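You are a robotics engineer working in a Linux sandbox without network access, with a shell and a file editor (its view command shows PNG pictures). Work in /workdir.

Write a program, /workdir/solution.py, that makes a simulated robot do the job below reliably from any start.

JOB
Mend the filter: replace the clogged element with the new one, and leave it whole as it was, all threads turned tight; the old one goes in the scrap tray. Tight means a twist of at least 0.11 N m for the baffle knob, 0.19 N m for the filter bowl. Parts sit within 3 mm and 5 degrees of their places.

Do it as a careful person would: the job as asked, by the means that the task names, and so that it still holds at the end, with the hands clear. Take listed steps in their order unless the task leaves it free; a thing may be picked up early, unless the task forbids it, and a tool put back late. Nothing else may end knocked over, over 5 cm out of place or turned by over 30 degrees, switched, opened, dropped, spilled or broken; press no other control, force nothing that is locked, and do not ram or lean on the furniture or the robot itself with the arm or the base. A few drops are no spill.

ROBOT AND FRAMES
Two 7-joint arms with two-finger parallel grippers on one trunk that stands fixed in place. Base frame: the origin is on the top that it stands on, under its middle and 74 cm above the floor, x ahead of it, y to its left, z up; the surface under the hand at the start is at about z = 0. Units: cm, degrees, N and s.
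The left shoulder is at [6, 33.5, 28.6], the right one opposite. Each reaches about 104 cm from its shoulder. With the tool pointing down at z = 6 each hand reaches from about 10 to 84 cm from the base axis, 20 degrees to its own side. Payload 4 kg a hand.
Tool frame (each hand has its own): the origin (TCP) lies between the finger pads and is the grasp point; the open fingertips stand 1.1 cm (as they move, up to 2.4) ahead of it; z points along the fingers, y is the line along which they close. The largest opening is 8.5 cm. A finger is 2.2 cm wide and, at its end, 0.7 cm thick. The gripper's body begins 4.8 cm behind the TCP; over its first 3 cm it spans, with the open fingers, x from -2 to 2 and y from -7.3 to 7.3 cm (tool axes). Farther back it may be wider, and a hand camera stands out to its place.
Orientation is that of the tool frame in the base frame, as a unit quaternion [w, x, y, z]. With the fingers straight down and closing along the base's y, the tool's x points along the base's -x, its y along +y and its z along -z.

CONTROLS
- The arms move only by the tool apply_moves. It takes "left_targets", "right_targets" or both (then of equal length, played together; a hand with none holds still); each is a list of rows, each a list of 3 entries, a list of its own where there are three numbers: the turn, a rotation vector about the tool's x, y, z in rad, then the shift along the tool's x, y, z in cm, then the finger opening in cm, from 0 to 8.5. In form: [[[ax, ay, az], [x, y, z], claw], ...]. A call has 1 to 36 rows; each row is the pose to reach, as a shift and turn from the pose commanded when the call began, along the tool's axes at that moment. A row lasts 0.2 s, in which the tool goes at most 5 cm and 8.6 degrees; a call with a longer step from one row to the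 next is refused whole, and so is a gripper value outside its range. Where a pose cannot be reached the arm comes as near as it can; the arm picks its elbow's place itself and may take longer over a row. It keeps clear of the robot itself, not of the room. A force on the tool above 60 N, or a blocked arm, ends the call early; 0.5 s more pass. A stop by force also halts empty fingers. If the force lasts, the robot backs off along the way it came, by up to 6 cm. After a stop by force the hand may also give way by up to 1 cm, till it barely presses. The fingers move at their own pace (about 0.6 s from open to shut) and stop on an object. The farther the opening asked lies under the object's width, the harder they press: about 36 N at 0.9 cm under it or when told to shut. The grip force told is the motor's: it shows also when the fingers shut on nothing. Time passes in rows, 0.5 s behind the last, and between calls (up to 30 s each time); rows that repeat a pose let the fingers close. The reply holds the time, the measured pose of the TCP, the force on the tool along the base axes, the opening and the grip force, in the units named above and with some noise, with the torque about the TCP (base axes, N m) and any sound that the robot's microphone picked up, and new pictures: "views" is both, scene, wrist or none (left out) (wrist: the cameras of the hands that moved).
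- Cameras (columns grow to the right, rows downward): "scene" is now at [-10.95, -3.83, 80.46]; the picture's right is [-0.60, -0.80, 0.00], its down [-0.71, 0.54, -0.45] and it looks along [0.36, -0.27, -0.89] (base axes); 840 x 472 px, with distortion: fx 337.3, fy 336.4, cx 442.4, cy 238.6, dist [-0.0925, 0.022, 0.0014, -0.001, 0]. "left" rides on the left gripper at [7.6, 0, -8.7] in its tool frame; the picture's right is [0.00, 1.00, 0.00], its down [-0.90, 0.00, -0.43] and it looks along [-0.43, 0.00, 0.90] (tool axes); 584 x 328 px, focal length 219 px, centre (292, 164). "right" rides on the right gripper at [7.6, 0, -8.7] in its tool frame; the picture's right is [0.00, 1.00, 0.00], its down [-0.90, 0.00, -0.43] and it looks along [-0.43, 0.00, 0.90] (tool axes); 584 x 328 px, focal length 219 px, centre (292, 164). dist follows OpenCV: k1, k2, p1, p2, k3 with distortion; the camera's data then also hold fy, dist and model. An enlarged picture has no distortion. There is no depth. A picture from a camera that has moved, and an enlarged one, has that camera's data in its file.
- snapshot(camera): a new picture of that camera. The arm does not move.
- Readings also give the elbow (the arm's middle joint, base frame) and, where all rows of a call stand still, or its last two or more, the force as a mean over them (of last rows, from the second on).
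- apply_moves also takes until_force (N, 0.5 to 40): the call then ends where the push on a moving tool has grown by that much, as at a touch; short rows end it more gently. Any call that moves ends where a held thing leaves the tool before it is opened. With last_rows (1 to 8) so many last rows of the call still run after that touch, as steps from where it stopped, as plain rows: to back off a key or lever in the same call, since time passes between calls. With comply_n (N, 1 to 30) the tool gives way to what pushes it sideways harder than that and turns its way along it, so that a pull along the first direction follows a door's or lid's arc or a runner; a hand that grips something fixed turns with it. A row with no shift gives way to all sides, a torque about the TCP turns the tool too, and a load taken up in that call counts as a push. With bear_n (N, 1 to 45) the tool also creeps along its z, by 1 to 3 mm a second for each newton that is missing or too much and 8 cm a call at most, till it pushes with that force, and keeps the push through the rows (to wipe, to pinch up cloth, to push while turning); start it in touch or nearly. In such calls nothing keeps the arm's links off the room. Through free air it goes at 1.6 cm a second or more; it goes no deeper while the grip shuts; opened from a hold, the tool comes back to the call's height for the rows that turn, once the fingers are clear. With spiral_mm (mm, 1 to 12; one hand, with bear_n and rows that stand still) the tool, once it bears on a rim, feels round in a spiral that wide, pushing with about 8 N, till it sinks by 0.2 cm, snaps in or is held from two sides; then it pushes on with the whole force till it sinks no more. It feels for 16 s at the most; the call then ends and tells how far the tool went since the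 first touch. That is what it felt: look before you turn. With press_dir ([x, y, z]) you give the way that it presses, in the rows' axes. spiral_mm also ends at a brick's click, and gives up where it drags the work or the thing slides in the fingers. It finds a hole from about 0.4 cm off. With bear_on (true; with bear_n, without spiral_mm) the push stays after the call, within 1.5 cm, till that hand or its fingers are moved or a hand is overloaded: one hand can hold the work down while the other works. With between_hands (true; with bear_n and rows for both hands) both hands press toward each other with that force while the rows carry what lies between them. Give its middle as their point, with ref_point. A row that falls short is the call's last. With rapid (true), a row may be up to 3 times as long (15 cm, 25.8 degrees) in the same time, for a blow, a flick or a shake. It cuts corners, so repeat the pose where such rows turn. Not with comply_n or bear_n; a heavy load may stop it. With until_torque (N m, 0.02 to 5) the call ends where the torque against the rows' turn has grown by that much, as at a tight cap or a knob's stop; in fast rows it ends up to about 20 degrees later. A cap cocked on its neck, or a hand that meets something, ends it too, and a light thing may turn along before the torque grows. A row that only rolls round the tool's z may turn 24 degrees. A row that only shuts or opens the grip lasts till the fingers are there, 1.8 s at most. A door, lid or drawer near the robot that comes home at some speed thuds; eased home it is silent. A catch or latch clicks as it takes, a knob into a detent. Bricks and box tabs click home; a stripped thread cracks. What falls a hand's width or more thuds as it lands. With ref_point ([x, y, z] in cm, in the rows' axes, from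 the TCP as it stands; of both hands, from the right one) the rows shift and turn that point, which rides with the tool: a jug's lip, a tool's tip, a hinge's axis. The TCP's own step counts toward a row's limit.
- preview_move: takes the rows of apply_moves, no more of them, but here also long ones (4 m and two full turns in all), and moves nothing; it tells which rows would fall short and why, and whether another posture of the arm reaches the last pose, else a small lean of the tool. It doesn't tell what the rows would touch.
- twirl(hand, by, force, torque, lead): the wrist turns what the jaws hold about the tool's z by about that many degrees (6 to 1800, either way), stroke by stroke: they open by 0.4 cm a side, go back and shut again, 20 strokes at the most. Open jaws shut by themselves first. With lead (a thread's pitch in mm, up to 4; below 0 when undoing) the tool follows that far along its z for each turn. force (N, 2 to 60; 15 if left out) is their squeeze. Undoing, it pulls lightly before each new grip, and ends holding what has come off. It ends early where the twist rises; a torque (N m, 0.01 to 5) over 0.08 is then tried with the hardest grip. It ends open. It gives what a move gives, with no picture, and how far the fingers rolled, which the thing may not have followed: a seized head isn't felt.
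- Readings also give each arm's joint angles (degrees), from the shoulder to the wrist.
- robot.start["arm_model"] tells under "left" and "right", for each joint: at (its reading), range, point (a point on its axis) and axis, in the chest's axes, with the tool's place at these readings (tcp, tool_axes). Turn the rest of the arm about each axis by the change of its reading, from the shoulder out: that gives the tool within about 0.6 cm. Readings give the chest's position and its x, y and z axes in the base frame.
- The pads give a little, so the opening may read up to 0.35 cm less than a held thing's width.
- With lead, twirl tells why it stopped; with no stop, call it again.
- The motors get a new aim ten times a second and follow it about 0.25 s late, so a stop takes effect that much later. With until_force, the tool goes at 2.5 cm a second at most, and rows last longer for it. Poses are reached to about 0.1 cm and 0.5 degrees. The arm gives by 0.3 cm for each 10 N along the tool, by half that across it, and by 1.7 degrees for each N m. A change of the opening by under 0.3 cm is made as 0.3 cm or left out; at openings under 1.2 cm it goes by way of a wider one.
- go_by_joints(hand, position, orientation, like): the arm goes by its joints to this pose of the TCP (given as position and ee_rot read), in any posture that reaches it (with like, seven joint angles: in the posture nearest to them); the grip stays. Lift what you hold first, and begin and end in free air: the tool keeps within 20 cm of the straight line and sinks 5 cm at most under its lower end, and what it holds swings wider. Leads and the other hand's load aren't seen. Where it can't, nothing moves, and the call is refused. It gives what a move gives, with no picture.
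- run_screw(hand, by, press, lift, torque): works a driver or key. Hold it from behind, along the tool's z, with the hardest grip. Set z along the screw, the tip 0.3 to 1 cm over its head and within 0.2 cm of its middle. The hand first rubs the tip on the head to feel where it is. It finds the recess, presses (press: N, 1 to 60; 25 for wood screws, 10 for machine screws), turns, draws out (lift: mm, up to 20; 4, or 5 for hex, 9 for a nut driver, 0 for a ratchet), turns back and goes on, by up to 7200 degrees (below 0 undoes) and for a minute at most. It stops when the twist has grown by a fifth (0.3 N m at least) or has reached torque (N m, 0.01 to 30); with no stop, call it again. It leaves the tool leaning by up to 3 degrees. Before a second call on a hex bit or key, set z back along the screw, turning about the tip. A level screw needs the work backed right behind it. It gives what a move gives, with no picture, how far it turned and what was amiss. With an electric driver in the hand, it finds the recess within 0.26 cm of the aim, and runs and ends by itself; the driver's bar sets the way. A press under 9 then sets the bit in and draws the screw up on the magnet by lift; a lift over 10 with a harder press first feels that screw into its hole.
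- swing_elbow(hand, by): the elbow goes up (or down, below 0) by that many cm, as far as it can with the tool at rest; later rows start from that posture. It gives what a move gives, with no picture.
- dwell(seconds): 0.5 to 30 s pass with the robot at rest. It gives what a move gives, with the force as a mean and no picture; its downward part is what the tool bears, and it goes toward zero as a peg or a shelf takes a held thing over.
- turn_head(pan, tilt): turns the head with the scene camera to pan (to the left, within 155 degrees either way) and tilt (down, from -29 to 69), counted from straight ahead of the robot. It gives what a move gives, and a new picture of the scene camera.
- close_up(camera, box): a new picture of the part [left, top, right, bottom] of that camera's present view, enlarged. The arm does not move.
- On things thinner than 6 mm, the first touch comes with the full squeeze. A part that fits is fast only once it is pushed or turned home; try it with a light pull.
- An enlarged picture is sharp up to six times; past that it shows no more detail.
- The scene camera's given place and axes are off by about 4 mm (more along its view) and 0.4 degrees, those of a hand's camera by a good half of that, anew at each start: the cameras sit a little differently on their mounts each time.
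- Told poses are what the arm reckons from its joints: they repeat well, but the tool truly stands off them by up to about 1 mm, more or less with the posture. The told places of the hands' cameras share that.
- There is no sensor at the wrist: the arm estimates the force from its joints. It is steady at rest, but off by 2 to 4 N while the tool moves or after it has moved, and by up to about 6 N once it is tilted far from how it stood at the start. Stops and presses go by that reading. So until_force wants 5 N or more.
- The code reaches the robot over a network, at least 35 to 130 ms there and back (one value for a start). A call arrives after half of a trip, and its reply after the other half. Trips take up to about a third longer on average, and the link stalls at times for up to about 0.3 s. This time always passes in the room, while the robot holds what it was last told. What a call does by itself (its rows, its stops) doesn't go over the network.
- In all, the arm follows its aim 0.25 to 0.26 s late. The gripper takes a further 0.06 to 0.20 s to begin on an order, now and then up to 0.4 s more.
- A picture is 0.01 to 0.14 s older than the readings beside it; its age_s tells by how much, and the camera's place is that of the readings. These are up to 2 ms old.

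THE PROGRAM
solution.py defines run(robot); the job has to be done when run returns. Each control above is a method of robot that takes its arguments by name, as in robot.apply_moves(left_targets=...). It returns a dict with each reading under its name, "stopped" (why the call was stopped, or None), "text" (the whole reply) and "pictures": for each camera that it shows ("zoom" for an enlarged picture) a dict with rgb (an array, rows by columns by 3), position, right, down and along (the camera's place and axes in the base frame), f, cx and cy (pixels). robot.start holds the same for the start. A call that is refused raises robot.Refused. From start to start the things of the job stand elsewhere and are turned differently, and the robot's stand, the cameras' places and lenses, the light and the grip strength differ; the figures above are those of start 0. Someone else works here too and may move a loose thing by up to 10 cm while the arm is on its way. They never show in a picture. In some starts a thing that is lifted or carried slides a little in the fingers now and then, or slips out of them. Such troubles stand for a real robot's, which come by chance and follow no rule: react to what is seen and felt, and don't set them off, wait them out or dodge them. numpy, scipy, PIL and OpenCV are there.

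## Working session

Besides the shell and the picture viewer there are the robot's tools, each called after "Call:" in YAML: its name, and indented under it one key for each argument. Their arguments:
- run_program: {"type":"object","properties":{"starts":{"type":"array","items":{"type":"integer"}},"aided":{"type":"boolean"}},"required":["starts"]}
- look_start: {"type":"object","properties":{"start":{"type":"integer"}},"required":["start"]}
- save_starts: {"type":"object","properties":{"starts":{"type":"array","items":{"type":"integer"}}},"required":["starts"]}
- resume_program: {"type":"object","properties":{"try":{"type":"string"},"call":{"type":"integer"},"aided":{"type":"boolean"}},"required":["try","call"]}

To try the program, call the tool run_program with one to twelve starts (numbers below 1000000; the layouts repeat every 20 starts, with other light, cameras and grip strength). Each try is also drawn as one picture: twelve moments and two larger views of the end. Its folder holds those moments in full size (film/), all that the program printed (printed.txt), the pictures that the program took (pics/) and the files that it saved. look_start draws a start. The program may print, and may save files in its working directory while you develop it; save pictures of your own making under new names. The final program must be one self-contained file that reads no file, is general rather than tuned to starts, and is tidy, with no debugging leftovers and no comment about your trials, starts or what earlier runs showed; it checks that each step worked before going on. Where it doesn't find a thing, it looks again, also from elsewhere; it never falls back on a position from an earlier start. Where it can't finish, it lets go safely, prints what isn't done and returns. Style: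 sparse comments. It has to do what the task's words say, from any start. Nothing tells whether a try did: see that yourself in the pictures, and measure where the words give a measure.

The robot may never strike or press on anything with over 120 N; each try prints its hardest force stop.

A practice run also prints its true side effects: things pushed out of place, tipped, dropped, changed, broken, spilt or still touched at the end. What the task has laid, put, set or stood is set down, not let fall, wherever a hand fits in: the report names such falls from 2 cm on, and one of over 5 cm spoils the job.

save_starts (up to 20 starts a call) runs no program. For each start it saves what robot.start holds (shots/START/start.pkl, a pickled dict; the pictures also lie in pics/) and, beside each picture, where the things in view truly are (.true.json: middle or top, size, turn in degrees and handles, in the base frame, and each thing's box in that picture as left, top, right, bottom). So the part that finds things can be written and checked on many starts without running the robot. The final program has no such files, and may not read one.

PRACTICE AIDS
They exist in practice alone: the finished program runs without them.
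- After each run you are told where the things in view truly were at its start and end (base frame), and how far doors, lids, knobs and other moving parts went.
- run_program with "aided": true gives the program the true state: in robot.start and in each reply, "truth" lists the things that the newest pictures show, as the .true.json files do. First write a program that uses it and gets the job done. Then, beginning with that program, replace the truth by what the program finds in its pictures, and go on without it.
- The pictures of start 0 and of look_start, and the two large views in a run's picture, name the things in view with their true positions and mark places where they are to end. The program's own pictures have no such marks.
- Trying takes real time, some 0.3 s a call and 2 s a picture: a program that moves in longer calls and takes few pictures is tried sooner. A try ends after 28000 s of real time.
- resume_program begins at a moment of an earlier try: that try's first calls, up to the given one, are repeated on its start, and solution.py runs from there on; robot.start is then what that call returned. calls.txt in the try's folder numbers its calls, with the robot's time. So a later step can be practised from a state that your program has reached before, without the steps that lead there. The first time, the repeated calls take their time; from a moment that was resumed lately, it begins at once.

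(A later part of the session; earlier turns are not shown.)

```bash
cd /workdir; ls runs/048_start701/pics | wc -l; ls runs/048_start701/pics | grep png | tr '\n' ' '; sed -n 140,520p src/ctl.py
```

```text
172
000_left.png 000_right.png 000_scene.png 005_scene.png 006_zoom.png 008_right.png 011_zoom.png 013_zoom.png 014_right.png 016_zoom.png 019_zoom.png 030_zoom.png 031_right.png 032_zoom.png 037_zoom.png 045_zoom.png 076_zoom.png 077_right.png 079_zoom.png 086_zoom.png 094_zoom.png 145_zoom.png 146_right.png 147_zoom.png 155_zoom.png 163_zoom.png 175_zoom.png 185_zoom.png 188_right.png 189_zoom.png 192_zoom.png 204_right.png 205_zoom.png 208_zoom.png 214_right.png 215_zoom.png 218_zoom.png 224_zoom.png 228_zoom.png 235_zoom.png 240_right.png 241_zoom.png 244_zoom.png 251_zoom.png 255_zoom.png 324_zoom.png 329_right.png 330_zoom.png 333_zoom.png 340_zoom.png 344_zoom.png 370_zoom.png 376_right.png 377_zoom.png 380_zoom.png 386_zoom.png 394_zoom.png 398_right.png 399_zoom.png 402_zoom.png 405_zoom.png 433_zoom.png 434_right.png 435_zoom.png 439_zoom.png 440_right.png 441_zoom.png 442_zoom.png 443_zoom.png 451_zoom.png 458_right.png 459_zoom.png 462_zoom.png 469_zoom.png 470_right.png 471_zoom.png 476_zoom.png 483_zoom.png 490_right.png 491_zoom.png 494_zoom.png 500_zoom.png 505_zoom.png 520_zoom.png 522_right.png 523_zoom.png         if self.load and not self.gripping:
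            self.note_empty()
            raise Retry('it slipped out of the fingers')
        return bool(self.reading['stopped'])

    def go(self, *aims, **options):
        """A move through free air, which has to arrive. A small miss is made good."""
        goal = aims[-1]
        stopped = self.move(*aims, **options)
        if not stopped and 0.25 < np.linalg.norm(self.position - goal.point) < 2:
            self.sync(goal.grip)
            stopped = self.move(goal, **options)
        if stopped or not self.is_at(goal):
            raise Retry('the hand did not get there')

    def is_at(self, aim):
        turn = Rotation.from_matrix(self.rotation.T @ aim.rotation).magnitude()
        return np.linalg.norm(self.position - aim.point) < 1 and turn < np.radians(8)

    def lower(self, goal, force, step, due=-np.inf):
        """Go down to the goal or to a touch, and tell whether there was one.

        A touch above the height where one is due counts only if it repeats.
        """
        touches = []
        while self.move(goal, step=step, until_force=force):
            z = self.position[2]
            if z < due or len(touches) > 3 or any(abs(z - earlier) < 0.25 for earlier in touches):
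                return True
            touches.append(z)
            self.move(goal.but(z=z + 0.5))
        return False

    def follows_pull(self):
        """Whether what is gripped comes along with a light pull."""
        z = self.position[2]
        self.move(self.aim.but(z=z + 0.35))
        return self.position[2] - z > 0.18

    def go_by_joints(self, aim, like):
        quaternion = np.roll(Rotation.from_matrix(aim.rotation).as_quat(), 1)
        self.reading = self.robot.go_by_joints(hand=self.hand, position=aim.point.tolist(),
                                               orientation=quaternion.tolist(), like=like)
        self.sync(self.aim.grip)

    def gaps(self, aim, columns):
        """For discs that stand for the hand and its load: their sideways gaps to upright columns, and their heights."""
        half = aim.grip / 2
        finger = [(-0.65, half + 0.4, TIPS, 0.6), (0.65, half + 0.4, TIPS, 0.6), (0, half + 1.1, -1, 1.3),
                  (0, half / 2 + 3.4, -3.5, 1.9)]
        discs = [(x, side * y, z, r) for x, y, z, r in finger for side in (-1, 1)]
        discs += [(0, 0, -5, 2), (0, 0, -8, 4.2), (0, 0, -16, 4.8), (0, 0, -24, 4.8), (0, 0, -31, 5),
                  (7.6, 0, -7.2, 3), (5, 0, -15, 4.8)]
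        normals = [UP] * len(discs)
        if self.load:
            discs += [(*self.hold.point(z), self.load.radius) for z in np.linspace(0, self.load.top, 3)]
            normals += [self.hold.axis] * 3
        discs, slopes = np.array(discs), apart(normals @ aim.rotation.T, [0, 0])[:, None]
        centres, radii = aim.point + discs[:, :3] @ aim.rotation.T, discs[:, 3:]
        return cdist(centres[:, :2], columns[:, :2]) - radii, centres[:, 2:] - radii * slopes

    def room(self, aim, columns):
        beside, heights = self.gaps(aim, columns)
        return np.maximum(beside, heights - columns[:, 2]).min()


def frame(picture, points):
    """The box of a picture that holds these points."""
    local = (points - picture['position']) @ np.transpose([picture[axis] for axis in ('right', 'down', 'along')])
    pixels = [picture['cx'], picture['cy']] + picture['f'] * local[:, :2] / np.maximum(local[:, 2:], 1)
    return np.clip([pixels.min(0), pixels.max(0)], 0, np.shape(picture['rgb'])[1::-1]).astype(int).ravel().tolist()


class Eyes:
    """The head's camera and that of the working hand."""

    def __init__(self, arm):
        self.arm, self.robot = arm, arm.robot
        self.first_picture, self.first_tool = self.robot.start['pictures'][arm.hand], (arm.position, arm.rotation)
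        self.shift = np.zeros(3)  # of the hand's camera from its told place, in tool axes
        self.bench_box = self.scene_table = self.hand_table = None

    def face_bench(self):
        picture = self.robot.turn_head(pan=0, tilt=66)['pictures']['scene']
        self.bench_box = frame(picture, grid([-12, 52], [-36, 36], [0]))

    def scene(self):
        picture = self.robot.close_up(camera='scene', box=self.bench_box)['pictures']['zoom']
        view = View(picture, table=self.scene_table)
        self.scene_table = view.table
        return view

    def wide(self):
        picture = self.robot.snapshot(camera=self.arm.hand)['pictures'][self.arm.hand]
        view = View(picture, self.arm.rotation @ self.shift, self.hand_table)
        self.hand_table = view.table
        return view

    def close(self, points):
        position, rotation = self.first_tool
        box = frame(self.first_picture, position + (points - self.arm.position) @ self.arm.rotation @ rotation.T)
        picture = self.robot.close_up(camera=self.arm.hand, box=box)['pictures']['zoom']
        return View(picture, self.arm.rotation @ self.shift, self.hand_table)


class Bench:
    """What stands on the table, as far as the pictures have shown it."""
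    XS, YS = np.arange(-12, 66), np.arange(-48, 49)
    CELLS = grid(XS, YS)
    AREA = grid(np.arange(-12, 54, 0.4), np.arange(-44, 47, 0.4))

    def __init__(self):
        self.bare = np.zeros(len(self.CELLS), bool)  # in the newest pictures
        self.charted = self.bare.copy()  # once seen bare, or under a known thing
        self.axis, self.heading = None, None  # of the filter
        self.stack = {part: part.seat for part in (OLD, KNOB, BOWL, GUARD)}
        self.loose = {}
        self.tray, self.tray_seen = None, False

    @property
    def top(self):
        return max([STUD_TOP] + [foot + part.top for part, foot in self.stack.items()])

    def depth(self, cells):
        """For each cell, how far inside the given ones it lies."""
        return ndimage.distance_transform_edt(cells.reshape(len(self.XS), -1)).ravel()

    def in_the_open(self, xy):
        """Whether these points lie off the large patches where the table has never been seen."""
        from_patches = self.depth(self.depth(~self.charted) < 4).reshape(len(self.XS), -1)
        return from_patches[tuple(np.round(xy - self.CELLS[0]).astype(int).T)] > 4

    def find_plate(self):
        self.heading = min(range(0, 180, 5), key=lambda heading:
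                           self.charted[outside(self.CELLS, self.axis, heading, FILTER_BASE[0]) < 0].mean())

    def floor(self, xy, margin=0.0):
        """The height of what a thing at these points rests on: the table, the tray or the filter's base."""
        heights = [box[2] * (outside(xy, self.axis, self.heading, box) < margin) for box in FILTER_BASE]
        return np.max(heights + ([TRAY_FLOOR * (self.tray.outside(xy) < 0)] if self.tray else []), 0)

    def bears(self, part, xy):
        """Whether the part can rest at these points. Only an element finds room on the filter's head."""
        return (self.floor(xy, 0.6 * part.radius) < 1) | part.reversible

    def spot(self, part, pose):
        xy = pose.point(part.height / 2)[:2]
        return np.r_[xy, self.floor(xy)]

    def around(self, part):
        return cdist(self.CELLS, outline(part, self.loose[part])[:, :2]).min(1) < 3

    def in_tray(self, part):
        pose = self.loose.get(part)
        return bool(self.tray and pose and self.tray.outside(pose.point(part.height / 2)[:2]) < -1)

    def chart(self, views):
        self.bare = np.zeros_like(self.bare)
        for view in views:
            table = view.sample(view.mask('table'), on_level(self.CELLS, 0))
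            table *= apart(self.CELLS, view.eye) < 1.6 * view.eye[2]
            self.bare |= ndimage.median_filter(table.reshape(len(self.XS), -1), 3).ravel() > 0.5
        self.charted |= self.bare

    def update(self, views):
        """Take in new pictures, the most exact one first, and follow things that have been moved."""
        self.chart(views)
        tray = next((tray for tray in (find_tray(view, self.AREA) for view in views) if tray.score > 0.72), None)
        self.tray, self.tray_seen = tray or self.tray, tray is not None
        if self.tray_seen:
            self.charted |= tray.outside(self.CELLS) < 2.5
        for part, pose in self.loose.items():
            if self.bare[apart(self.CELLS, pose.point(part.height / 2)).argmin()] and not self.in_tray(part):
                self.loose[part] = next((guess for guess in self.guesses(part, views, pose)
                                         if guess.score > 0.5 and apart(guess.foot, pose.foot) < NEAR), pose)

    def guesses(self, part, views, known):
        """Likely poses of a loose part, the best first. The filter's base has look-alikes, so it comes last."""
        area = self.AREA
        near = apart(area, known.foot) < NEAR if known else apart(area, self.axis) < 18
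        taken = [np.zeros(2), self.axis] + [pose.foot[:2] for other, pose in self.loose.items() if other is not part]
        possible = near | self.in_the_open(area) | (self.floor(area, 2) > 0)
        possible &= (cdist(area, taken).min(1) > 2.5) & self.bears(part, area)
        spots, on_base = np.c_[area, self.floor(area)], self.floor(area, 0.3) > TRAY_FLOOR
        found = []
        for view, (zone, doubt) in product(views, ((near & ~on_base, 0), (~near & ~on_base, 0), (on_base, 0.25))):
            chosen = possible & zone
            for pose in find_patches(view, part, spots[chosen], part.rests[:2]) if chosen.any() else []:
                pose.score -= doubt + (0.015 * min(apart(pose.foot, known.foot), 20) if known else 0)
                found.append(pose)
        found.sort(key=lambda pose: -pose.score)
        middles = [pose.point(part.height / 2) for pose in found]
        return [pose for k, pose in enumerate(found) if all(apart(middles[k], other) > 3 for other in middles[:k])]

    def columns(self, without=None):
        """Tops of upright columns that the hand has to keep off. What is not known is taken to be tall."""
        unknown = self.depth(~self.charted)
        heights = np.minimum(5 + 2 * unknown, 27) * (unknown > 0)
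        heights[(apart(self.CELLS, [0, 0]) < 10) & (heights > 0)] = 3.5
        for cells in [self.floor(self.CELLS, 2.5) > 0] + [self.around(part) for part in self.loose]:
            heights[cells] = 0
        heights = np.maximum(heights, self.floor(self.CELLS, 0.3))
        columns = [np.c_[self.CELLS, heights][heights > TRAY_FLOOR], [[*self.axis, STUD_TOP]]]
        parts = [(part, Pose(np.r_[self.axis, foot], UP)) for part, foot in self.stack.items()]
        parts += [(part, pose) for part, pose in self.loose.items() if part is not without]
        columns += [outline(part, pose, -inset) for part, pose in parts for inset in np.linspace(0, part.radius, 4)]
        if self.tray:
            columns.append(on_level(self.AREA[np.abs(self.tray.outside(self.AREA) + 0.2) < 0.2], TRAY_SIZE[2]))
        return np.concatenate(columns)

    def free_spots(self, shoulder, count):
        """Roomy spots near the filter where the hand can stand upright, the best first."""
        room = np.maximum(self.depth(self.bare), np.minimum(0.7 * self.depth(self.charted), 5))
        for part, pose in self.loose.items():
            room = np.minimum(room, apart(self.CELLS, pose.point(part.height / 2)) - part.radius)
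        if self.tray:
            room = np.minimum(room, self.tray.outside(self.CELLS))
        distance = apart(self.CELLS, self.axis)
        free = (room >= 4.5) & (distance > 11) & (self.CELLS[:, 0] > 11)
        free &= (apart(self.CELLS, [0, 0]) > 19) & (apart(self.CELLS, shoulder) > 30)
        merit = np.minimum(room, 8) - 0.15 * distance - 0.2 * np.maximum(distance - 18, 0)
        spots = []
        while free.any() and len(spots) < count:
            spots.append(np.r_[self.CELLS[free][merit[free].argmax()], 0.0])
            free &= apart(self.CELLS, spots[-1]) > 6
        return spots


class Job:
    def __init__(self, robot):
        self.robot = robot
        self.arm = Arm(robot, 'right')
        self.eyes = Eyes(self.arm)
        self.bench = Bench()
        self.stroke = None  # least and greatest yaw for turning a part on the filter
        self.height_error = 0.0  # of what the hand's camera measures on the filter
        self.tried = []  # aims tried since the last one that worked

    # Getting about

    def route(self, goal, low=False):
        """Up, across and down to the goal, over whatever stands between. A low route rises only where it has to."""
        start, columns = self.arm.aim, self.bench.columns()
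        length = max(apart(start, goal) / 2, np.hypot(start.yaw - goal.yaw, start.lean - goal.lean) / 12)
        aims = [Aim(*aim) for aim in np.linspace(start, goal, 2 + int(length))]

        def least(aim):
            beside, heights = self.arm.gaps(aim, columns)
            return min(aim.z + 2 + ((beside < 1.5 + low / 2) * columns[:, 2] - heights).max(), 34)
        needed = np.array([least(aim) if length > 1 else 0 for aim in aims])
        needed = np.maximum(needed[:-1], needed[1:]).clip(min(start.z, goal.z))
        if low:
            levels = np.minimum(np.maximum.accumulate(needed), np.maximum.accumulate(needed[::-1])[::-1]).round(1)
        else:
            levels = np.full(len(needed), max(min(start.z, 26), goal.z, *needed))
        route = []
        for z, legs in groupby(range(len(levels)), levels.item):
            legs = list(legs)
            route += [aims[legs[0]].but(z=z), aims[legs[-1] + 1].but(z=z)]
        return route + [goal]

    def travel(self, goal):
        """Go to the goal. A load is carried low and slowly."""
        route, step = (self.route(goal, low=True), 2) if self.arm.load else (self.route(goal), 4.5)
        if self.arm.room(goal, self.bench.columns()) > 0.5:
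            self.arm.go(*route, step=step)
        else:
            self.arm.go(*route[:-1], step=step)
            self.reach_down(goal)

    def choose(self, aims, misfit, without=None, sequel=lambda aim: []):
        """Of these low aims the best that can be reached, with the aims that follow it; None if there is none.

        A good one is roomy, has a small misfit and is near the usual yaw.
        """
        columns = self.bench.columns(without)

        def cost(aim):
            room = min(self.arm.room(each, columns) for each in [aim] + sequel(aim))
            crowding = -6 * min(room, 1.8) - 20 * min(room, 0.3)
            repeats = sum(apart(aim, old) < 1.5 and abs((aim.yaw - old.yaw + 90) % 180 - 90) < 20 for old in self.tried)
            return misfit(aim) / 4 + abs(aim.yaw - WORK_YAW) / 60 + crowding + 20 * repeats

        def unfolded(aim):
            return np.linalg.norm(aim.point - 31 * aim.rotation[:, 2] - self.arm.shoulder) > 27
        aims = [aim for aim in aims if unfolded(aim) and abs(aim.yaw - self.arm.middle_yaw(aim)) < 155]
        aims.sort(key=cost)
        return next((aim for aim in aims[:20] + aims[20:200:3]
                     if self.arm.reaches(self.route(aim.raised(10)) + [aim] + sequel(aim))), None)

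    def over_filter(self, z, yaw=WORK_YAW):
        return Aim(*self.bench.axis, z, yaw, 0, self.arm.aim.grip)

    def lookouts(self):
        grip = self.arm.aim.grip
        return ([self.over_filter(30, yaw) for yaw in (-240, -60)]
                + [Aim(x, y, 32, -180, 0, grip) for x, y in ((30, 0), (24, 16), (32, -18))])

    def take_posture(self):
        """Give the arm the posture that leaves its wrist free to roll."""
        arm = self.arm
        arm.move(arm.aim.but(z=max(arm.aim.z, 30)), arm.aim.but(x=np.clip(arm.aim.x, 25, 38), z=42))
        for place in ((36, -14, 40), (24, -16, 38), (30, -6, 42), (40, -20, 42)):
            try:
                return arm.go_by_joints(Aim(*place, WORK_YAW, 0, arm.aim.grip), like=[10, 10, -30, 90, 8, 80, -20])
            except self.robot.Refused:
                continue
        raise Retry('the arm cannot take its working posture')

    def measure_stroke(self):
        middle = self.arm.middle_yaw(self.bench.axis)
        approach = self.route(self.over_filter(18))

        def limit(way):
            for span in range(160, 20, -20):
                roll = [self.over_filter(z, middle + way * (span + 10)) for z in (18, 10)]
                if self.arm.reaches(approach + roll):
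                    return middle + way * span
            return middle + way * 20
        return limit(-1), limit(1)

    def free_wrist(self):
        """Find how far the wrist can roll over the filter. A leaned move may have cramped the posture."""
        self.stroke = self.measure_stroke()
        if np.ptp(self.stroke) < 250:
            self.take_posture()
            self.stroke = self.measure_stroke()

    # Looking

    def survey(self):
        views = [self.eyes.wide(), self.eyes.scene()]
        self.bench.update(views)
        return views

    def prepare(self):
        left = Arm(self.robot, 'left')
        aside = Aim(34, 54, 41, left.middle_yaw((34, 54)) - min(left.read('joint angles')[6], 140), 0, 8.5)
        left.move(left.aim.but(z=max(left.aim.z, 36)), aside)
        self.take_posture()
        self.eyes.face_bench()
        scene = self.eyes.scene()
        self.bench.chart([scene])
        ahead = self.bench.AREA[self.bench.AREA[:, 0] > 6]
        rough, score = find_filter(scene, ahead)
        places = [rough] * bool(score > 0.3) + [(24, -4), (24, 10), (30, -14)]
        for place in places:
            self.arm.go(Aim(*place, 32, -240, 0, 8.5))
            view = self.eyes.wide()
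            self.bench.chart([view])
            self.bench.axis, score = find_filter(view, ahead)
            if score > 0.3 and self.calibrate():
                break
        else:
            raise Unfinished('the filter cannot be found')
        self.bench.find_plate()
        guesses = self.bench.guesses(NEW, self.survey() + [view, scene], None)
        if guesses:
            self.bench.loose[NEW] = guesses[0]
        self.height_error = np.clip((self.height_on_filter(GUARD) or GUARD.seat) - GUARD.seat, -0.25, 0.25)

    def calibrate(self):
        """Sight the guard from opposite sides. That gives the filter's axis and the hand camera's true place."""
        arm, foot = self.arm, np.r_[self.bench.axis, GUARD.seat]
        matrix, values = [0.05 * np.eye(5)[2:]], [np.zeros(3)]
        for yaw in (-240, -60):
            aim = Aim(*foot[:2], GUARD.seat + GUARD.top + HOVER, yaw, 0, 8.5)
            arm.go(aim.but(z=arm.aim.z, yaw=arm.aim.yaw), aim.but(z=arm.aim.z), aim)
            guess = Pose(foot, UP)
            view = self.eyes.close(outline(GUARD, guess, 1.8))
            ray, across = unit(guess.point(GUARD.top) - view.eye), view.axes[0]
            slides = [(across, 1.6, 0.08, 0), (np.cross(ray, across), 1.6, 0.08, 0), (ray, 1, 0.25, 0)]
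            pose = fit(view, GUARD, guess, slides)
            if not shows(view, GUARD, pose):
                arm.go(aim.but(z=32))
                return False
            trust = np.eye(3) - 0.75 * np.outer(ray, ray)
            matrix.append(trust @ np.c_[-X, -Y, arm.rotation])
            values.append(trust @ (GUARD.seat * UP - pose.foot))
            foot = np.r_[pose.foot[:2], GUARD.seat]
        solution = np.linalg.lstsq(np.concatenate(matrix), np.concatenate(values), rcond=None)[0]
```

```bash
cd /workdir; sed -n 520,1000p src/ctl.py
```

```text
        solution = np.linalg.lstsq(np.concatenate(matrix), np.concatenate(values), rcond=None)[0]
        self.bench.axis, self.eyes.shift = solution[:2], solution[2:]
        return True

    def height_on_filter(self, part):
        """The height of the part's foot on the filter, or None if it isn't there."""
        self.travel(self.over_filter(max(part.seat + part.top, STUD_TOP - 1) + HOVER).but(grip=part.width + 2.2))
        guess = Pose(np.r_[self.bench.axis, part.seat + 0.7], UP)
        view = self.eyes.close(outline(part, guess, 1.2))
        pose = fit(view, part, guess, [(UP, 1.1, 0.06, 0), (view.axes[0], 0.2, 0.06, 0)])
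        return pose.foot[2] - self.height_error if shows(view, part, pose) else None

    def hover_aim(self, part, pose):
        """Just over a part and posed for the grip or, where there is no room for that, higher and off the trunk."""
        spot, grip = self.bench.spot(part, pose), self.grip_aim(part, pose)
        z = spot[2] + part.top + HOVER
        if grip and self.arm.room(grip.but(z=z), self.bench.columns()) > 0.5:
            return grip.but(z=z)
        x, y = unit(spot[:2]) * max(apart(spot, [0, 0]), 16)
        return self.route(Aim(x, y, z + 6, WORK_YAW, 0, part.width + 2.2))[-2]

    def locate(self, part):
        """Find a loose part and end hovering over it. It may be moved meanwhile, so each try has new pictures."""
        known = self.bench.loose.get(part)
        hover = known and self.hover_aim(part, known)
        for vantage in ([hover.but(z=max(hover.z, z)) for z in (16, 22)] if known else []) + self.lookouts():
            misses = []
            while len(misses) < 3:
                with suppress(Retry):
                    self.travel(vantage)
                guesses = self.bench.guesses(part, self.survey(), known)
                likely = [guess for guess in guesses if guess.score > 0.6 * guesses[0].score] + [known] * bool(known)
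                guess = next((guess for guess in likely if all(apart(guess.foot, miss) > 2 for miss in misses)), None)
                if not guess:
                    break
                pose = self.examine(part, guess, doubted=not known or apart(guess.foot, known.foot) > NEAR)
                if pose:
                    return pose
                misses.append(guess.foot)
        self.bench.loose.pop(part, None)
        raise Unfinished(f'the {part.name} cannot be found')

    def examine(self, part, guess, doubted=False):
        """Look closely at a place. Returns the part's pose if it is there."""
        known = self.bench.loose.copy()
        for _ in range(3):
            self.bench.loose[part] = guess
            try:
                self.travel(self.hover_aim(part, guess))
            except Retry:
                break
            ends = Pose(guess.point(-1.5), guess.axis), Pose(guess.point(1.5), guess.axis)
            view = self.eyes.close(np.concatenate([outline(part, end, 2.5) for end in ends]))
            pose = fit_resting(view, part, guess, self.bench.spot(part, guess)[2])
            if not pose or not self.bench.bears(part, pose.point(part.height / 2)[:2]):
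                break
            if apart(pose.point(part.height / 2), guess.point(part.height / 2)) < 1:
                if doubted and pose.score < part.sure:
                    break
                self.bench.loose[part] = pose
                return pose
            guess = pose
        self.bench.loose = known
        return None

    def inspect_load(self):
        """See how the part now lies in the fingers, between which it can slide and pivot. Returns whether it shows."""
        arm, part = self.arm, self.arm.load

        def look_at(guess):
            points = outline(part, guess, 1.0)
            return fit_held(self.eyes.close(np.r_[points, points - 2 * UP]), part, guess, arm.rotation)
        expected = arm.load_pose
        pose = look_at(expected)
        if pose.score < 0.44:
            guesses = find_held(self.eyes.wide(), part, expected, arm.rotation, arm.position + arm.rotation[:, 2])
            others = [other for other in map(look_at, guesses[:3]) if other.score > pose.score + 0.08]
            pose = max(others, key=lambda other: other.score, default=pose)
        slid = np.linalg.norm(pose.point(part.height) - expected.point(part.height)) > 0.3
        if pose.score > 0.33 and (slid or pose.axis @ expected.axis < np.cos(np.radians(4))):
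            arm.note_load(part, pose)
        return pose.score > 0.33

    # Taking and putting down

    def attitudes(self, lean=0.0):
        return product(range(-330, 91, 15), np.unique(np.clip(lean + np.array([0, -12, 12, -25, 25]), *LEANS)))

    def grip_aim(self, part, pose):
        """A grip on a standing part, with the camera on a side from which it can see it."""
        point, columns = self.bench.spot(part, pose) + part.grip_height * UP, self.bench.columns(part)

        def hidden(aim):
            sight = np.linspace(pose.point(part.height / 2), point + HOVER * UP + aim.rotation @ CAMERA, 10)
            return ((cdist(sight[:, :2], columns[:, :2]) < 0.7) & (sight[:, 2:] < columns[:, 2])).any()
        aims = [Aim(*point, yaw, lean, part.width + 2.2) for yaw, lean in self.attitudes()]
        return self.choose(aims, lambda aim: abs(aim.lean) + 30 * hidden(aim), part)

    def righting_aim(self, part, pose):
        """A grip on a fallen part, leaned toward its top so that the wrist can then stand it up."""
        aims, shifts = [], (0, -0.2, 0.2) if part.height > part.radius else (0,)
        floor = self.bench.spot(part, pose)[2]
        yaws = pose.heading + grid(range(-540, 181, 180), (0, -25, 25)).sum(1) if pose.lying else range(-330, 91, 30)
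        for yaw, lean, shift in product(yaws, (-40, -35, -25, -12, 0, 12, 25, 40, 50), shifts):
            waist, along = pose.point(part.waist + shift * part.height), attitude(yaw, lean)[:, 2]
            back = max(1, (waist[2] - floor - tip_depth(lean) - 0.15) / along[2])
            aims.append(Aim(*(waist - back * along), yaw, lean, 2 * part.radius + 2.2))

        def misfit(aim):
            axis = pose.axis @ aim.rotation
            lean = upright_lean(-axis if part.reversible and axis[2] > 0 else axis)
            short = 0 if part is OLD else max(lean - LEANS[1], LEANS[0] - lean, 0)
            off_waist = apart(aim.point + aim.rotation[:, 2], pose.point(part.waist))
            return short + 30 * (short > part.steady - 3) + abs(aim.lean) / 3 + 40 * abs(axis[1]) + 5 * off_waist
        return self.choose(aims, misfit, part)

    def placing(self, spot, yaw, lean):
        """The aim that rests the load on a spot."""
        rotation = attitude(yaw, lean)
        held = Pose(rotation @ self.arm.hold.foot, rotation @ self.arm.hold.axis)
        foot = resting(self.arm.load, spot, held.tilt, held.heading).foot
        return Aim(*(foot - held.foot), yaw, lean, self.arm.aim.grip)

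    def plan_placing(self, spots):
        """The spot and aim that stand the load up or, if the wrist cannot lean that far, lay it ready for that."""
        part, best, next_leans = self.arm.load, upright_lean(self.arm.hold.axis), []
        if not LEANS[0] - part.steady < best < LEANS[1] + part.steady:
            next_leans = [LEANS[0] + 5 if best > 0 else LEANS[1] - 10] * (part is not OLD)
            best -= part.rests[1] * np.sign(best)
        ranks = {self.placing(spot, *way): rank for rank, spot in enumerate(spots) for way in self.attitudes(best)}
        goal = self.choose(ranks, lambda aim: abs(aim.lean - best) + 6 * ranks[aim],
                           sequel=lambda aim: [aim.but(lean=lean) for lean in next_leans])
        if not goal:
            raise Retry('there is no place for it within reach')
        return spots[ranks[goal]], goal

    def reach_down(self, goal):
        self.arm.go(goal.but(z=self.arm.aim.z))
        if self.arm.lower(goal, force=6, step=0.5) or not self.arm.is_at(goal):
            raise Retry('the fingers cannot get down to it')

    def check_grip(self, part):
        if not (self.arm.gripping and part.width - 0.5 < self.arm.read('gripper_width') < 2 * part.radius + 0.15):
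            raise Retry('the fingers did not close on it')

    def grasp(self, part, pose):
        self.arm.move(self.arm.aim.but(grip=part.squeeze))
        self.check_grip(part)
        self.arm.note_load(part, pose)

    def let_go(self, part):
        arm = self.arm
        arm.note_empty()
        eased = arm.aim.but(z=arm.position[2])
        width = max(part.width, arm.read('gripper_width') * arm.gripping)
        arm.move(eased, eased.but(grip=min(width + 1.2, 8.5)))

    def shove(self, part, pose):
        """Slide a part into the open with the shut fingertips. Returns whether there was a way to."""
        spot, columns = self.bench.spot(part, pose), self.bench.columns(part)
        ends = {}
        for turn, yaw, lean in product(range(0, 360, 180 if pose.lying else 45), range(-330, 91, 30), (-30, 0, 20, 40)):
            way, along = attitude(pose.heading + turn, 0)[:, 0], attitude(yaw, lean)[:, 2]
            behind = spot - (max(part.top / 2, part.radius) + 2) * way - TIPS * along * [1, 1, 0]
            if way @ along > -0.1 and apart(columns, spot + 7 * way).min() > part.radius + 0.5:
                start = Aim(*behind + (tip_depth(lean) + 0.3) * UP, yaw, lean, 0)
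                ends[start] = Aim(*start.point + 9 * way, yaw, lean, 0)
        start = self.choose(ends, lambda aim: abs(aim.lean) / 3, part, lambda aim: [ends[aim]])
        if not start or self.arm.room(start, columns) < 0:
            return False
        self.tried.append(start)
        self.travel(start.raised(2 * part.radius + 3))
        self.reach_down(start)
        self.arm.move(ends[start], step=0.5, until_force=12)
        self.arm.move(start)
        return True

    def make_room(self, part, pose):
        """Park elsewhere a part that stands close to this fallen one. Returns whether there was one."""
        for other, near in self.bench.loose.items():
            gap = apart(outline(part, pose), near.foot).min() - other.radius
            if other is not part and gap < 2.5 and near.tilt < 10 and not self.bench.in_tray(other):
                self.handle(other, self.park)
                return True
        return False

    def pick_up(self, part):
        arm, bench = self.arm, self.bench
        pose = self.locate(part)
        fallen = pose.tilt > 10
        goal = (self.righting_aim if fallen else self.grip_aim)(part, pose)
        tight = not goal or (fallen and arm.room(goal, bench.columns(part)) < -0.2)
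        if tight or sum(apart(goal, aim) < 3 for aim in self.tried) > 1:
            if part is OLD and bench.in_tray(part):
                raise Unfinished('the clogged element is wedged in the tray')
            if (fallen and self.make_room(part, pose)) or self.shove(part, pose) or not goal:
                raise Retry('the fingers had no room round it')
        self.tried.append(goal)
        if fallen or apart(goal, arm.aim) > 1.5 or goal[3:] != arm.aim[3:]:
            self.travel(goal.but(z=bench.spot(part, pose)[2] + max(part.top, 2 * part.radius) + HOVER))
        self.reach_down(goal)
        self.grasp(part, pose)
        if arm.lower(arm.aim.raised(3), force=15, step=0.5):
            self.let_go(part)
            raise Retry('it cannot be lifted')
        self.tried.clear()
        bench.charted |= bench.around(part)
        del bench.loose[part]
        self.inspect_load()

    def set_down(self, spots):
        """Lower the load onto one of the spots till it rests, let go and rise clear of it."""
        arm, part = self.arm, self.arm.load
        spot, goal = self.plan_placing(spots)
        self.tried.append(goal)
        self.travel(goal.raised(3.5))
        seen = self.inspect_load()
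        goal = self.placing(spot, goal.yaw, goal.lean)
        lowest = spot[2] + tip_depth(goal.lean) - 0.2
        due = max(goal.z, lowest) + 0.5
        arm.go(goal.but(z=arm.aim.z))
        arm.lower(goal.but(z=max(goal.z - 0.8, lowest) if seen else lowest), force=5, step=0.25, due=due)
        if seen and arm.position[2] > due + 0.5:
            raise Retry('something is in the way under it')
        self.tried.clear()
        held = arm.load_pose
        self.let_go(part)
        self.bench.loose[part] = resting(part, spot, 0 if held.tilt < 60 else part.rests[1], held.heading)
        arm.go(arm.aim.but(z=spot[2] + part.top + HOVER), step=1.5)

    def park(self, part):
        self.survey()
        self.set_down(self.bench.free_spots(self.arm.shoulder, 6))
        if not self.examine(part, self.bench.loose[part]):
            self.locate(part)

    def scrap(self, part):
        bench = self.bench
        for vantage in ([self.plan_placing([bench.tray.spot])[1].raised(8)] if bench.tray else []) + self.lookouts():
            self.travel(vantage)
            self.survey()
            if bench.tray_seen:
                break
        else:
            raise Unfinished('the scrap tray cannot be found')
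        self.set_down([bench.tray.spot])
        self.locate(part)
        if not bench.in_tray(part):
            raise Retry('it is not in the tray')

    # Work on the filter

    def regrip(self, part, foot, yaw):
        """Open a little, roll to the yaw on the filter's axis, and grip again."""
        arm = self.arm
        eased = arm.aim.but(z=arm.position[2])
        centred = self.over_filter(foot + part.grip_height, eased.yaw).but(grip=part.width + 1.2)
        arm.move(eased, eased.but(grip=centred.grip))
        arm.go(centred, centred.but(yaw=yaw))
        arm.move(arm.aim.but(grip=part.squeeze))
        self.check_grip(part)

    def take_off(self, part):
        arm, bench = self.arm, self.bench
        foot = bench.stack[part]
        yaw = self.stroke[0] if part.pitch else WORK_YAW
        hover = self.over_filter(bench.top + HOVER, yaw).but(grip=part.width + 2.2)
        self.travel(hover)
        self.reach_down(hover.but(z=foot + part.grip_height))
        if part.pitch:
            self.unscrew(part)
        else:
            self.grasp(part, Pose(np.r_[bench.axis, foot], UP))
            if arm.move(arm.aim.raised(2.5), step=0.3, until_force=40) and not arm.follows_pull():
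                self.let_go(part)
                raise Retry('it does not come off')
        del bench.stack[part]
        arm.go(arm.aim.raised(bench.top + 2.5 - arm.load_pose.foot[2]), step=1.2)
        self.inspect_load()

    def unscrew(self, part):
        arm, (low, high) = self.arm, self.stroke
        rise = part.pitch * (high - low) / 360
        for foot in np.arange(self.bench.stack[part], part.seat + part.play + 4 * part.pitch, rise):
            foot = min(foot, part.seat + part.play + 0.1)
            self.regrip(part, foot, low)
            gripped = arm.aim
            arm.move(gripped.but(yaw=high))
            if arm.follows_pull() and not arm.move(arm.aim.raised(0.8), step=0.15, until_force=7):
                arm.note_load(part, Pose(np.r_[self.bench.axis, foot + arm.position[2] - gripped.z], UP))
                return
        raise Retry('it does not come unscrewed')

    def put_on(self, part):
        """Lower the load over the stud or what is on it, till it rests there."""
        arm, bench = self.arm, self.bench
        turn = (180 - arm.facing[part] - WORK_YAW) % 360 - 180 if part is GUARD else 0
        yaw = np.clip(WORK_YAW + turn, *self.stroke)
        self.travel(self.placing(np.r_[bench.axis, bench.top + 2.5], yaw, upright_lean(arm.hold.axis)))
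        self.inspect_load()
        if arm.load_askew:
            raise Retry('it has pivoted in the fingers')
        poised = self.placing(np.r_[bench.axis, bench.top + 0.6], yaw, upright_lean(arm.hold.axis))
        arm.go(poised.but(z=arm.aim.z), poised, step=1)
        x, y = 2 * poised.point[:2] - arm.position[:2]
        seated = poised.but(x=x, y=y).raised(part.seat - bench.top - 0.6)
        due = seated.z + part.play + (0.25 if part.pitch else 0.2 * part.height)
        arm.move(seated.but(z=poised.z))
        for _ in range(3):
            arm.lower(seated.raised(-0.5), force=5, step=0.2, due=due)
            if arm.position[2] < due:
                bench.stack[part] = part.seat + part.play
                return self.tried.clear()
            arm.move(arm.aim, arm.aim, bear_n=8, spiral_mm=4, press_dir=(-UP @ arm.commanded).tolist())
            seated = seated.but(x=arm.aim.x, y=arm.aim.y)
        self.tried.append(poised)
        raise Retry('it does not go on')

    def screw_on(self, part):
        """Turn the part down, stroke by stroke, till the twists' excess over tight adds up to more than noise."""
        arm, (low, high) = self.arm, self.stroke
        axis, pressed = arm.load_pose.foot[:2], arm.aim.raised(-0.2)
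        first_stroke = [pressed.swung(-angle, axis) for angle in np.arange(8, pressed.yaw - low, 8)]
        arm.move(pressed, *first_stroke, until_torque=0.35)
        turned, excess = pressed.yaw - arm.aim.yaw, 0
        self.let_go(part)
        while turned < 360 * (part.play / part.pitch + 8):
            # The twist felt on a fluted knob varies with the angle, so short strokes go on from where the last ended.
            start = arm.aim.yaw if excess and arm.aim.yaw > low + 21 else high
            self.regrip(part, part.seat + max(0, part.play + part.pitch * (1 - turned / 360)), start)
            pressed = arm.aim.raised(-0.2)
            if not excess:
                arm.move(pressed, pressed.but(yaw=low + 21), until_torque=0.3)
            excess = max(0, excess + min(self.feel_twist(part, pressed) - part.tight, 0.2))
            turned += start - arm.aim.yaw
            if excess > 0.3:
                return
        raise Retry('it does not turn tight')

    def feel_twist(self, part, aim):
        """Turn a little farther and let go. The drop in torque is the twist, free of the reading's offset."""
        arm = self.arm
        arm.move(*[aim.but(yaw=arm.aim.yaw - angle) for angle in (0, 7, 14, 21)])
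        loaded = arm.read('wrist_torque')[2]
        self.let_go(part)
        return loaded - arm.read('wrist_torque')[2]

    def snap_on(self, part):
        """Press the guard home with the shut fingertips, beside the bowl's drain."""
        arm, bench = self.arm, self.bench
        self.let_go(part)
        if 'snap' in arm.sounds:
            return
        above = self.over_filter(bench.top + TIPS + 2.5, arm.aim.yaw)
        x, y = bench.axis + 1.7 * above.rotation[:2, 1]
        tips = above.but(x=x, y=y, grip=0)
        arm.go(arm.aim.but(z=above.z), above, above.but(grip=0), tips, step=2)
        home = tips.but(z=part.seat + part.top + TIPS)
        arm.lower(home, force=6, step=0.3, due=home.z + 0.6)
        while 'snap' not in arm.sounds and arm.read('wrist_force')[2] < 42 and arm.aim.z > home.z - 1.8:
            arm.move(tips.but(z=arm.aim.z - 0.25))
        arm.go(tips)
        if 'snap' not in arm.sounds:
            hover = above.but(grip=part.width + 2.2)
            arm.go(hover)
            self.reach_down(hover.but(z=part.seat + part.grip_height))
            self.regrip(part, part.seat, hover.yaw)
            loose = arm.follows_pull()
            self.let_go(part)
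            if loose:
                raise Retry('it has not snapped on')

    def mount(self, part):
        if self.arm.load_askew or len(self.tried) > 1:
            self.park(part)
            raise Retry('it had to be set down for a new grip')
        self.free_wrist()
        self.arm.sounds = ''
        self.put_on(part)
        if part.pitch:
            self.screw_on(part)
        elif part is GUARD:
            self.snap_on(part)
        else:
            self.let_go(part)
        foot = self.height_on_filter(part)
        if foot is None or foot > part.seat + 0.25:
            raise Retry('it is not on its seat')
        self.bench.stack[part] = part.seat

    def handle(self, part, action):
        """Take the part from wherever it is and do the action with it, trying again after a trouble."""
        troubled = False
        for _ in range(18):
            try:
                if troubled:
                    self.recover(part)
                if not self.arm.load:
                    self.free_wrist()
                    (self.take_off if part in self.bench.stack else self.pick_up)(part)
                return action(part)
            except (Retry, self.robot.Refused) as trouble:
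                print(f'The {part.name}: {trouble}.')
                troubled = True
        raise Unfinished(f'the {part.name} keeps giving trouble')

    def recover(self, part):
        """Back off, and see where the part is."""
        arm, bench = self.arm, self.bench
        distance = apart(arm.position, bench.axis)
        if arm.load:
            bench.stack.pop(part, None)
            arm.move(arm.aim.raised(max(2, (bench.top if distance < 4 else 3) + 2.5 - arm.load_pose.foot[2])), step=1.2)
            if apart(arm.aim, arm.shoulder) < 24:
                self.travel(self.route(arm.aim.but(x=32))[-2])
            return self.inspect_load()
        self.let_go(part)
        arm.move(arm.aim.but(z=max(arm.aim.z, part.seat * (distance < 4) + part.top + HOVER + 1.5)), step=1.5)
        if part not in bench.stack:
            bench.loose.setdefault(part, Pose(arm.position * [1, 1, 0], UP))
        if distance < 10 and (part is GUARD or GUARD not in bench.stack):
            bench.stack.pop(part, None)
            foot = self.height_on_filter(part)
            if foot is not None:
                bench.stack[part] = foot
            if foot is not None or part in bench.loose and apart(bench.loose[part].foot, bench.axis) < 4:
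                bench.loose.pop(part, None)

    def still_scrapped(self):
        self.travel(self.over_filter(28))
        self.survey()
        return self.bench.in_tray(OLD)

    def withdraw(self):
        """Stand a held part on the table, and lift the hand clear."""
        for _ in range(3):
            try:
                if self.arm.load:
                    part = self.arm.load
                    self.recover(part)
                    self.park(part)
                clear = self.arm.aim.but(grip=min(self.arm.read('gripper_width') + 1.2, 8.5))
                self.arm.move(clear, clear.but(z=max(clear.z, 28)))
                return
            except (Retry, Unfinished, self.robot.Refused) as trouble:
                print(f'While letting go: {trouble}.')


def run(robot):
    job = Job(robot)
    steps = [('take off', GUARD, job.park), ('unscrew', BOWL, job.park), ('unscrew', KNOB, job.park),
             ('take out', OLD, job.scrap), ('put in', NEW, job.mount), ('screw on', KNOB, job.mount),
             ('screw on', BOWL, job.mount), ('put back', GUARD, job.mount), ('scrap', OLD, job.scrap)]
    try:
        job.prepare()
        while steps:
            verb, part, action = steps[0]
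            try:
                if verb != 'scrap' or not job.still_scrapped():
                    job.handle(part, action)
            except Unfinished:
                # Losing the old element is no reason to leave the filter in pieces.
                if verb != 'take out' or part in job.bench.stack or job.arm.load:
                    raise
            del steps[0]
        print('The filter is mended.')
    except (Retry, Unfinished, robot.Refused) as reason:
        print(f'Stopped: {reason}. Not done:', ', '.join(f'{verb} the {part.name}' for verb, part, _ in steps) + '.')
    job.withdraw()
```

```bash
cd /workdir; python3 - <<'E'
from PIL import Image
import glob
fs=['011_zoom','013_zoom','016_zoom','032_zoom','405_zoom','433_zoom','439_zoom','441_zoom','451_zoom','462_zoom','469_zoom','476_zoom','483_zoom','494_zoom','500_zoom','505_zoom','520_zoom','523_zoom']
W,H=300,240
im=Image.new('RGB',(W*6,H*3))
from PIL import ImageDraw
for k,f in enumerate(fs):
    p=Image.open(f'runs/048_start701/pics/{f}.png').convert('RGB'); p.thumbnail((W,H))
    ImageDraw.Draw(p).text((2,2),f,fill=(255,255,0))
    im.paste(p,((k%6)*W,(k//6)*H))
im.save('/tmp/m701.png')
E
sed -n 1,110p src/vis.py
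```

```text
"""Replace the clogged element of a compressed-air filter. Units: cm, degrees, N, N m."""
from collections import defaultdict
from contextlib import suppress
from dataclasses import dataclass
from itertools import groupby, product
from typing import NamedTuple

import cv2
import numpy as np
from scipy import ndimage
from scipy.spatial.distance import cdist
from scipy.spatial.transform import Rotation

X, Y, UP = np.eye(3)


@dataclass(frozen=True)
class Part:
    """A solid of revolution. Circles are (radius, height above its foot)."""
    name: str
    colour: str
    hull: tuple
    edges: tuple        # circles with their kind: rim of a top or foot, hole in one, line on the wall
    width: float        # where the fingers hold it
    squeeze: float      # opening asked
    grip_height: float  # of the TCP above its foot
    seat: float         # height of its foot in the whole filter
    play: float = 0.0   # how far above its seat it rests before it is fastened
    pitch: float = 0.0
    tight: float = 0.0
    rests: tuple = (0, 90)  # tilts at which it can rest on the table
    steady: float = 16.0    # tilt from which it falls back on its foot
    reversible: bool = False
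    sure: float = 0.4       # score of a fit that tells it from look-alikes

    @property
    def radius(self):
        return max(r for r, _ in self.hull)

    @property
    def height(self):
        return max(z for _, z in self.hull)

    @property
    def top(self):
        return max(z for _, z, _ in self.edges)

    @property
    def waist(self):
        return np.mean([z for r, z in self.hull if r == self.radius])


GUARD = Part('guard', 'dark', ((2.85, 0.0), (2.85, 8.3)),
             ((2.7, 8.4, 'top'), (0.99, 8.4, 'top hole'), (2.85, 8.1, 'wall'), (2.85, 0.0, 'foot'),
              (2.55, 0.0, 'foot hole')),
             width=5.7, squeeze=4.6, grip_height=5.7, seat=4.6, play=0.2, rests=(0, 90, 180))
BOWL = Part('bowl', 'clear', ((2.45, 0.0), (2.45, 7.6)),
            ((2.3, 7.68, 'top'), (0.27, 9.17, 'top hole'), (2.45, 7.3, 'wall'), (2.45, 0.0, 'foot')),
            width=4.9, squeeze=3.8, grip_height=5.7, seat=4.6, play=0.4, pitch=0.2, tight=0.19)
KNOB = Part('knob', 'orange', ((1.7, 0.0), (1.7, 0.35), (1.3, 1.6)),
            ((1.7, 0.0, 'foot'), (1.7, 0.35, 'wall'), (1.24, 1.48, 'top star'), (0.32, 1.58, 'top hole'),
             (0.32, 0.0, 'foot hole')),
            width=2.6, squeeze=1.6, grip_height=2.85, seat=9.6, play=0.6, pitch=0.1, tight=0.11,
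            rests=(0, 108, 180), steady=48, sure=0.59)
OLD, NEW = (Part(name, colour, ((1.4, 0.0), (1.4, 3.6)),
                 ((1.4, 3.6, 'top'), (0.35, 3.6, 'top hole'), (1.4, 0.0, 'foot'), (0.35, 0.0, 'foot hole')),
                 width=2.8, squeeze=2.5, grip_height=3.8, seat=6.0, steady=22, reversible=True, sure=0.52)
            for name, colour in (('clogged element', 'brown'), ('new element', 'white')))
STUD_TOP = 10.7
FILTER_BASE = (15.0, 7.5, 0.5), (14.0, 2.6, 3.8), (6.4, 6.4, 4.6)  # boxes: plate, ports, head
TRAY_SIZE = np.array([12.0, 9.0, 2.8])
TRAY_FLOOR = 0.4
TIPS = 2.4  # how far the fingertips reach past the TCP
CAMERA = np.array([7.6, 0, -8.7])  # of the hand, in the tool frame
NEAR = 13  # within which a thing that someone has moved is found again
HOVER = 4.4  # TCP height above a part that is looked at
WORK_YAW = -150.0
LEANS = -40, 60  # within which the hand and its camera stay off the table


class Retry(Exception):
    """A step went wrong; a new look and another try may mend it."""


class Unfinished(Exception):
    """The job cannot be taken further."""


def unit(v):
    return v / (np.linalg.norm(v, axis=-1, keepdims=True) + 1e-9)


def dot(a, b):
    return (a * b).sum(-1, keepdims=True)


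def ramp(value, low, high):
    return np.clip((value - low) / (high - low), 0, 1)


def grid(*axes):
    return np.stack(np.meshgrid(*axes, indexing='ij'), -1).reshape(-1, len(axes))


def on_level(xy, z):
    return np.c_[xy, np.full(len(xy), z)]


def apart(a, b):
    """Distance as seen from above."""
```

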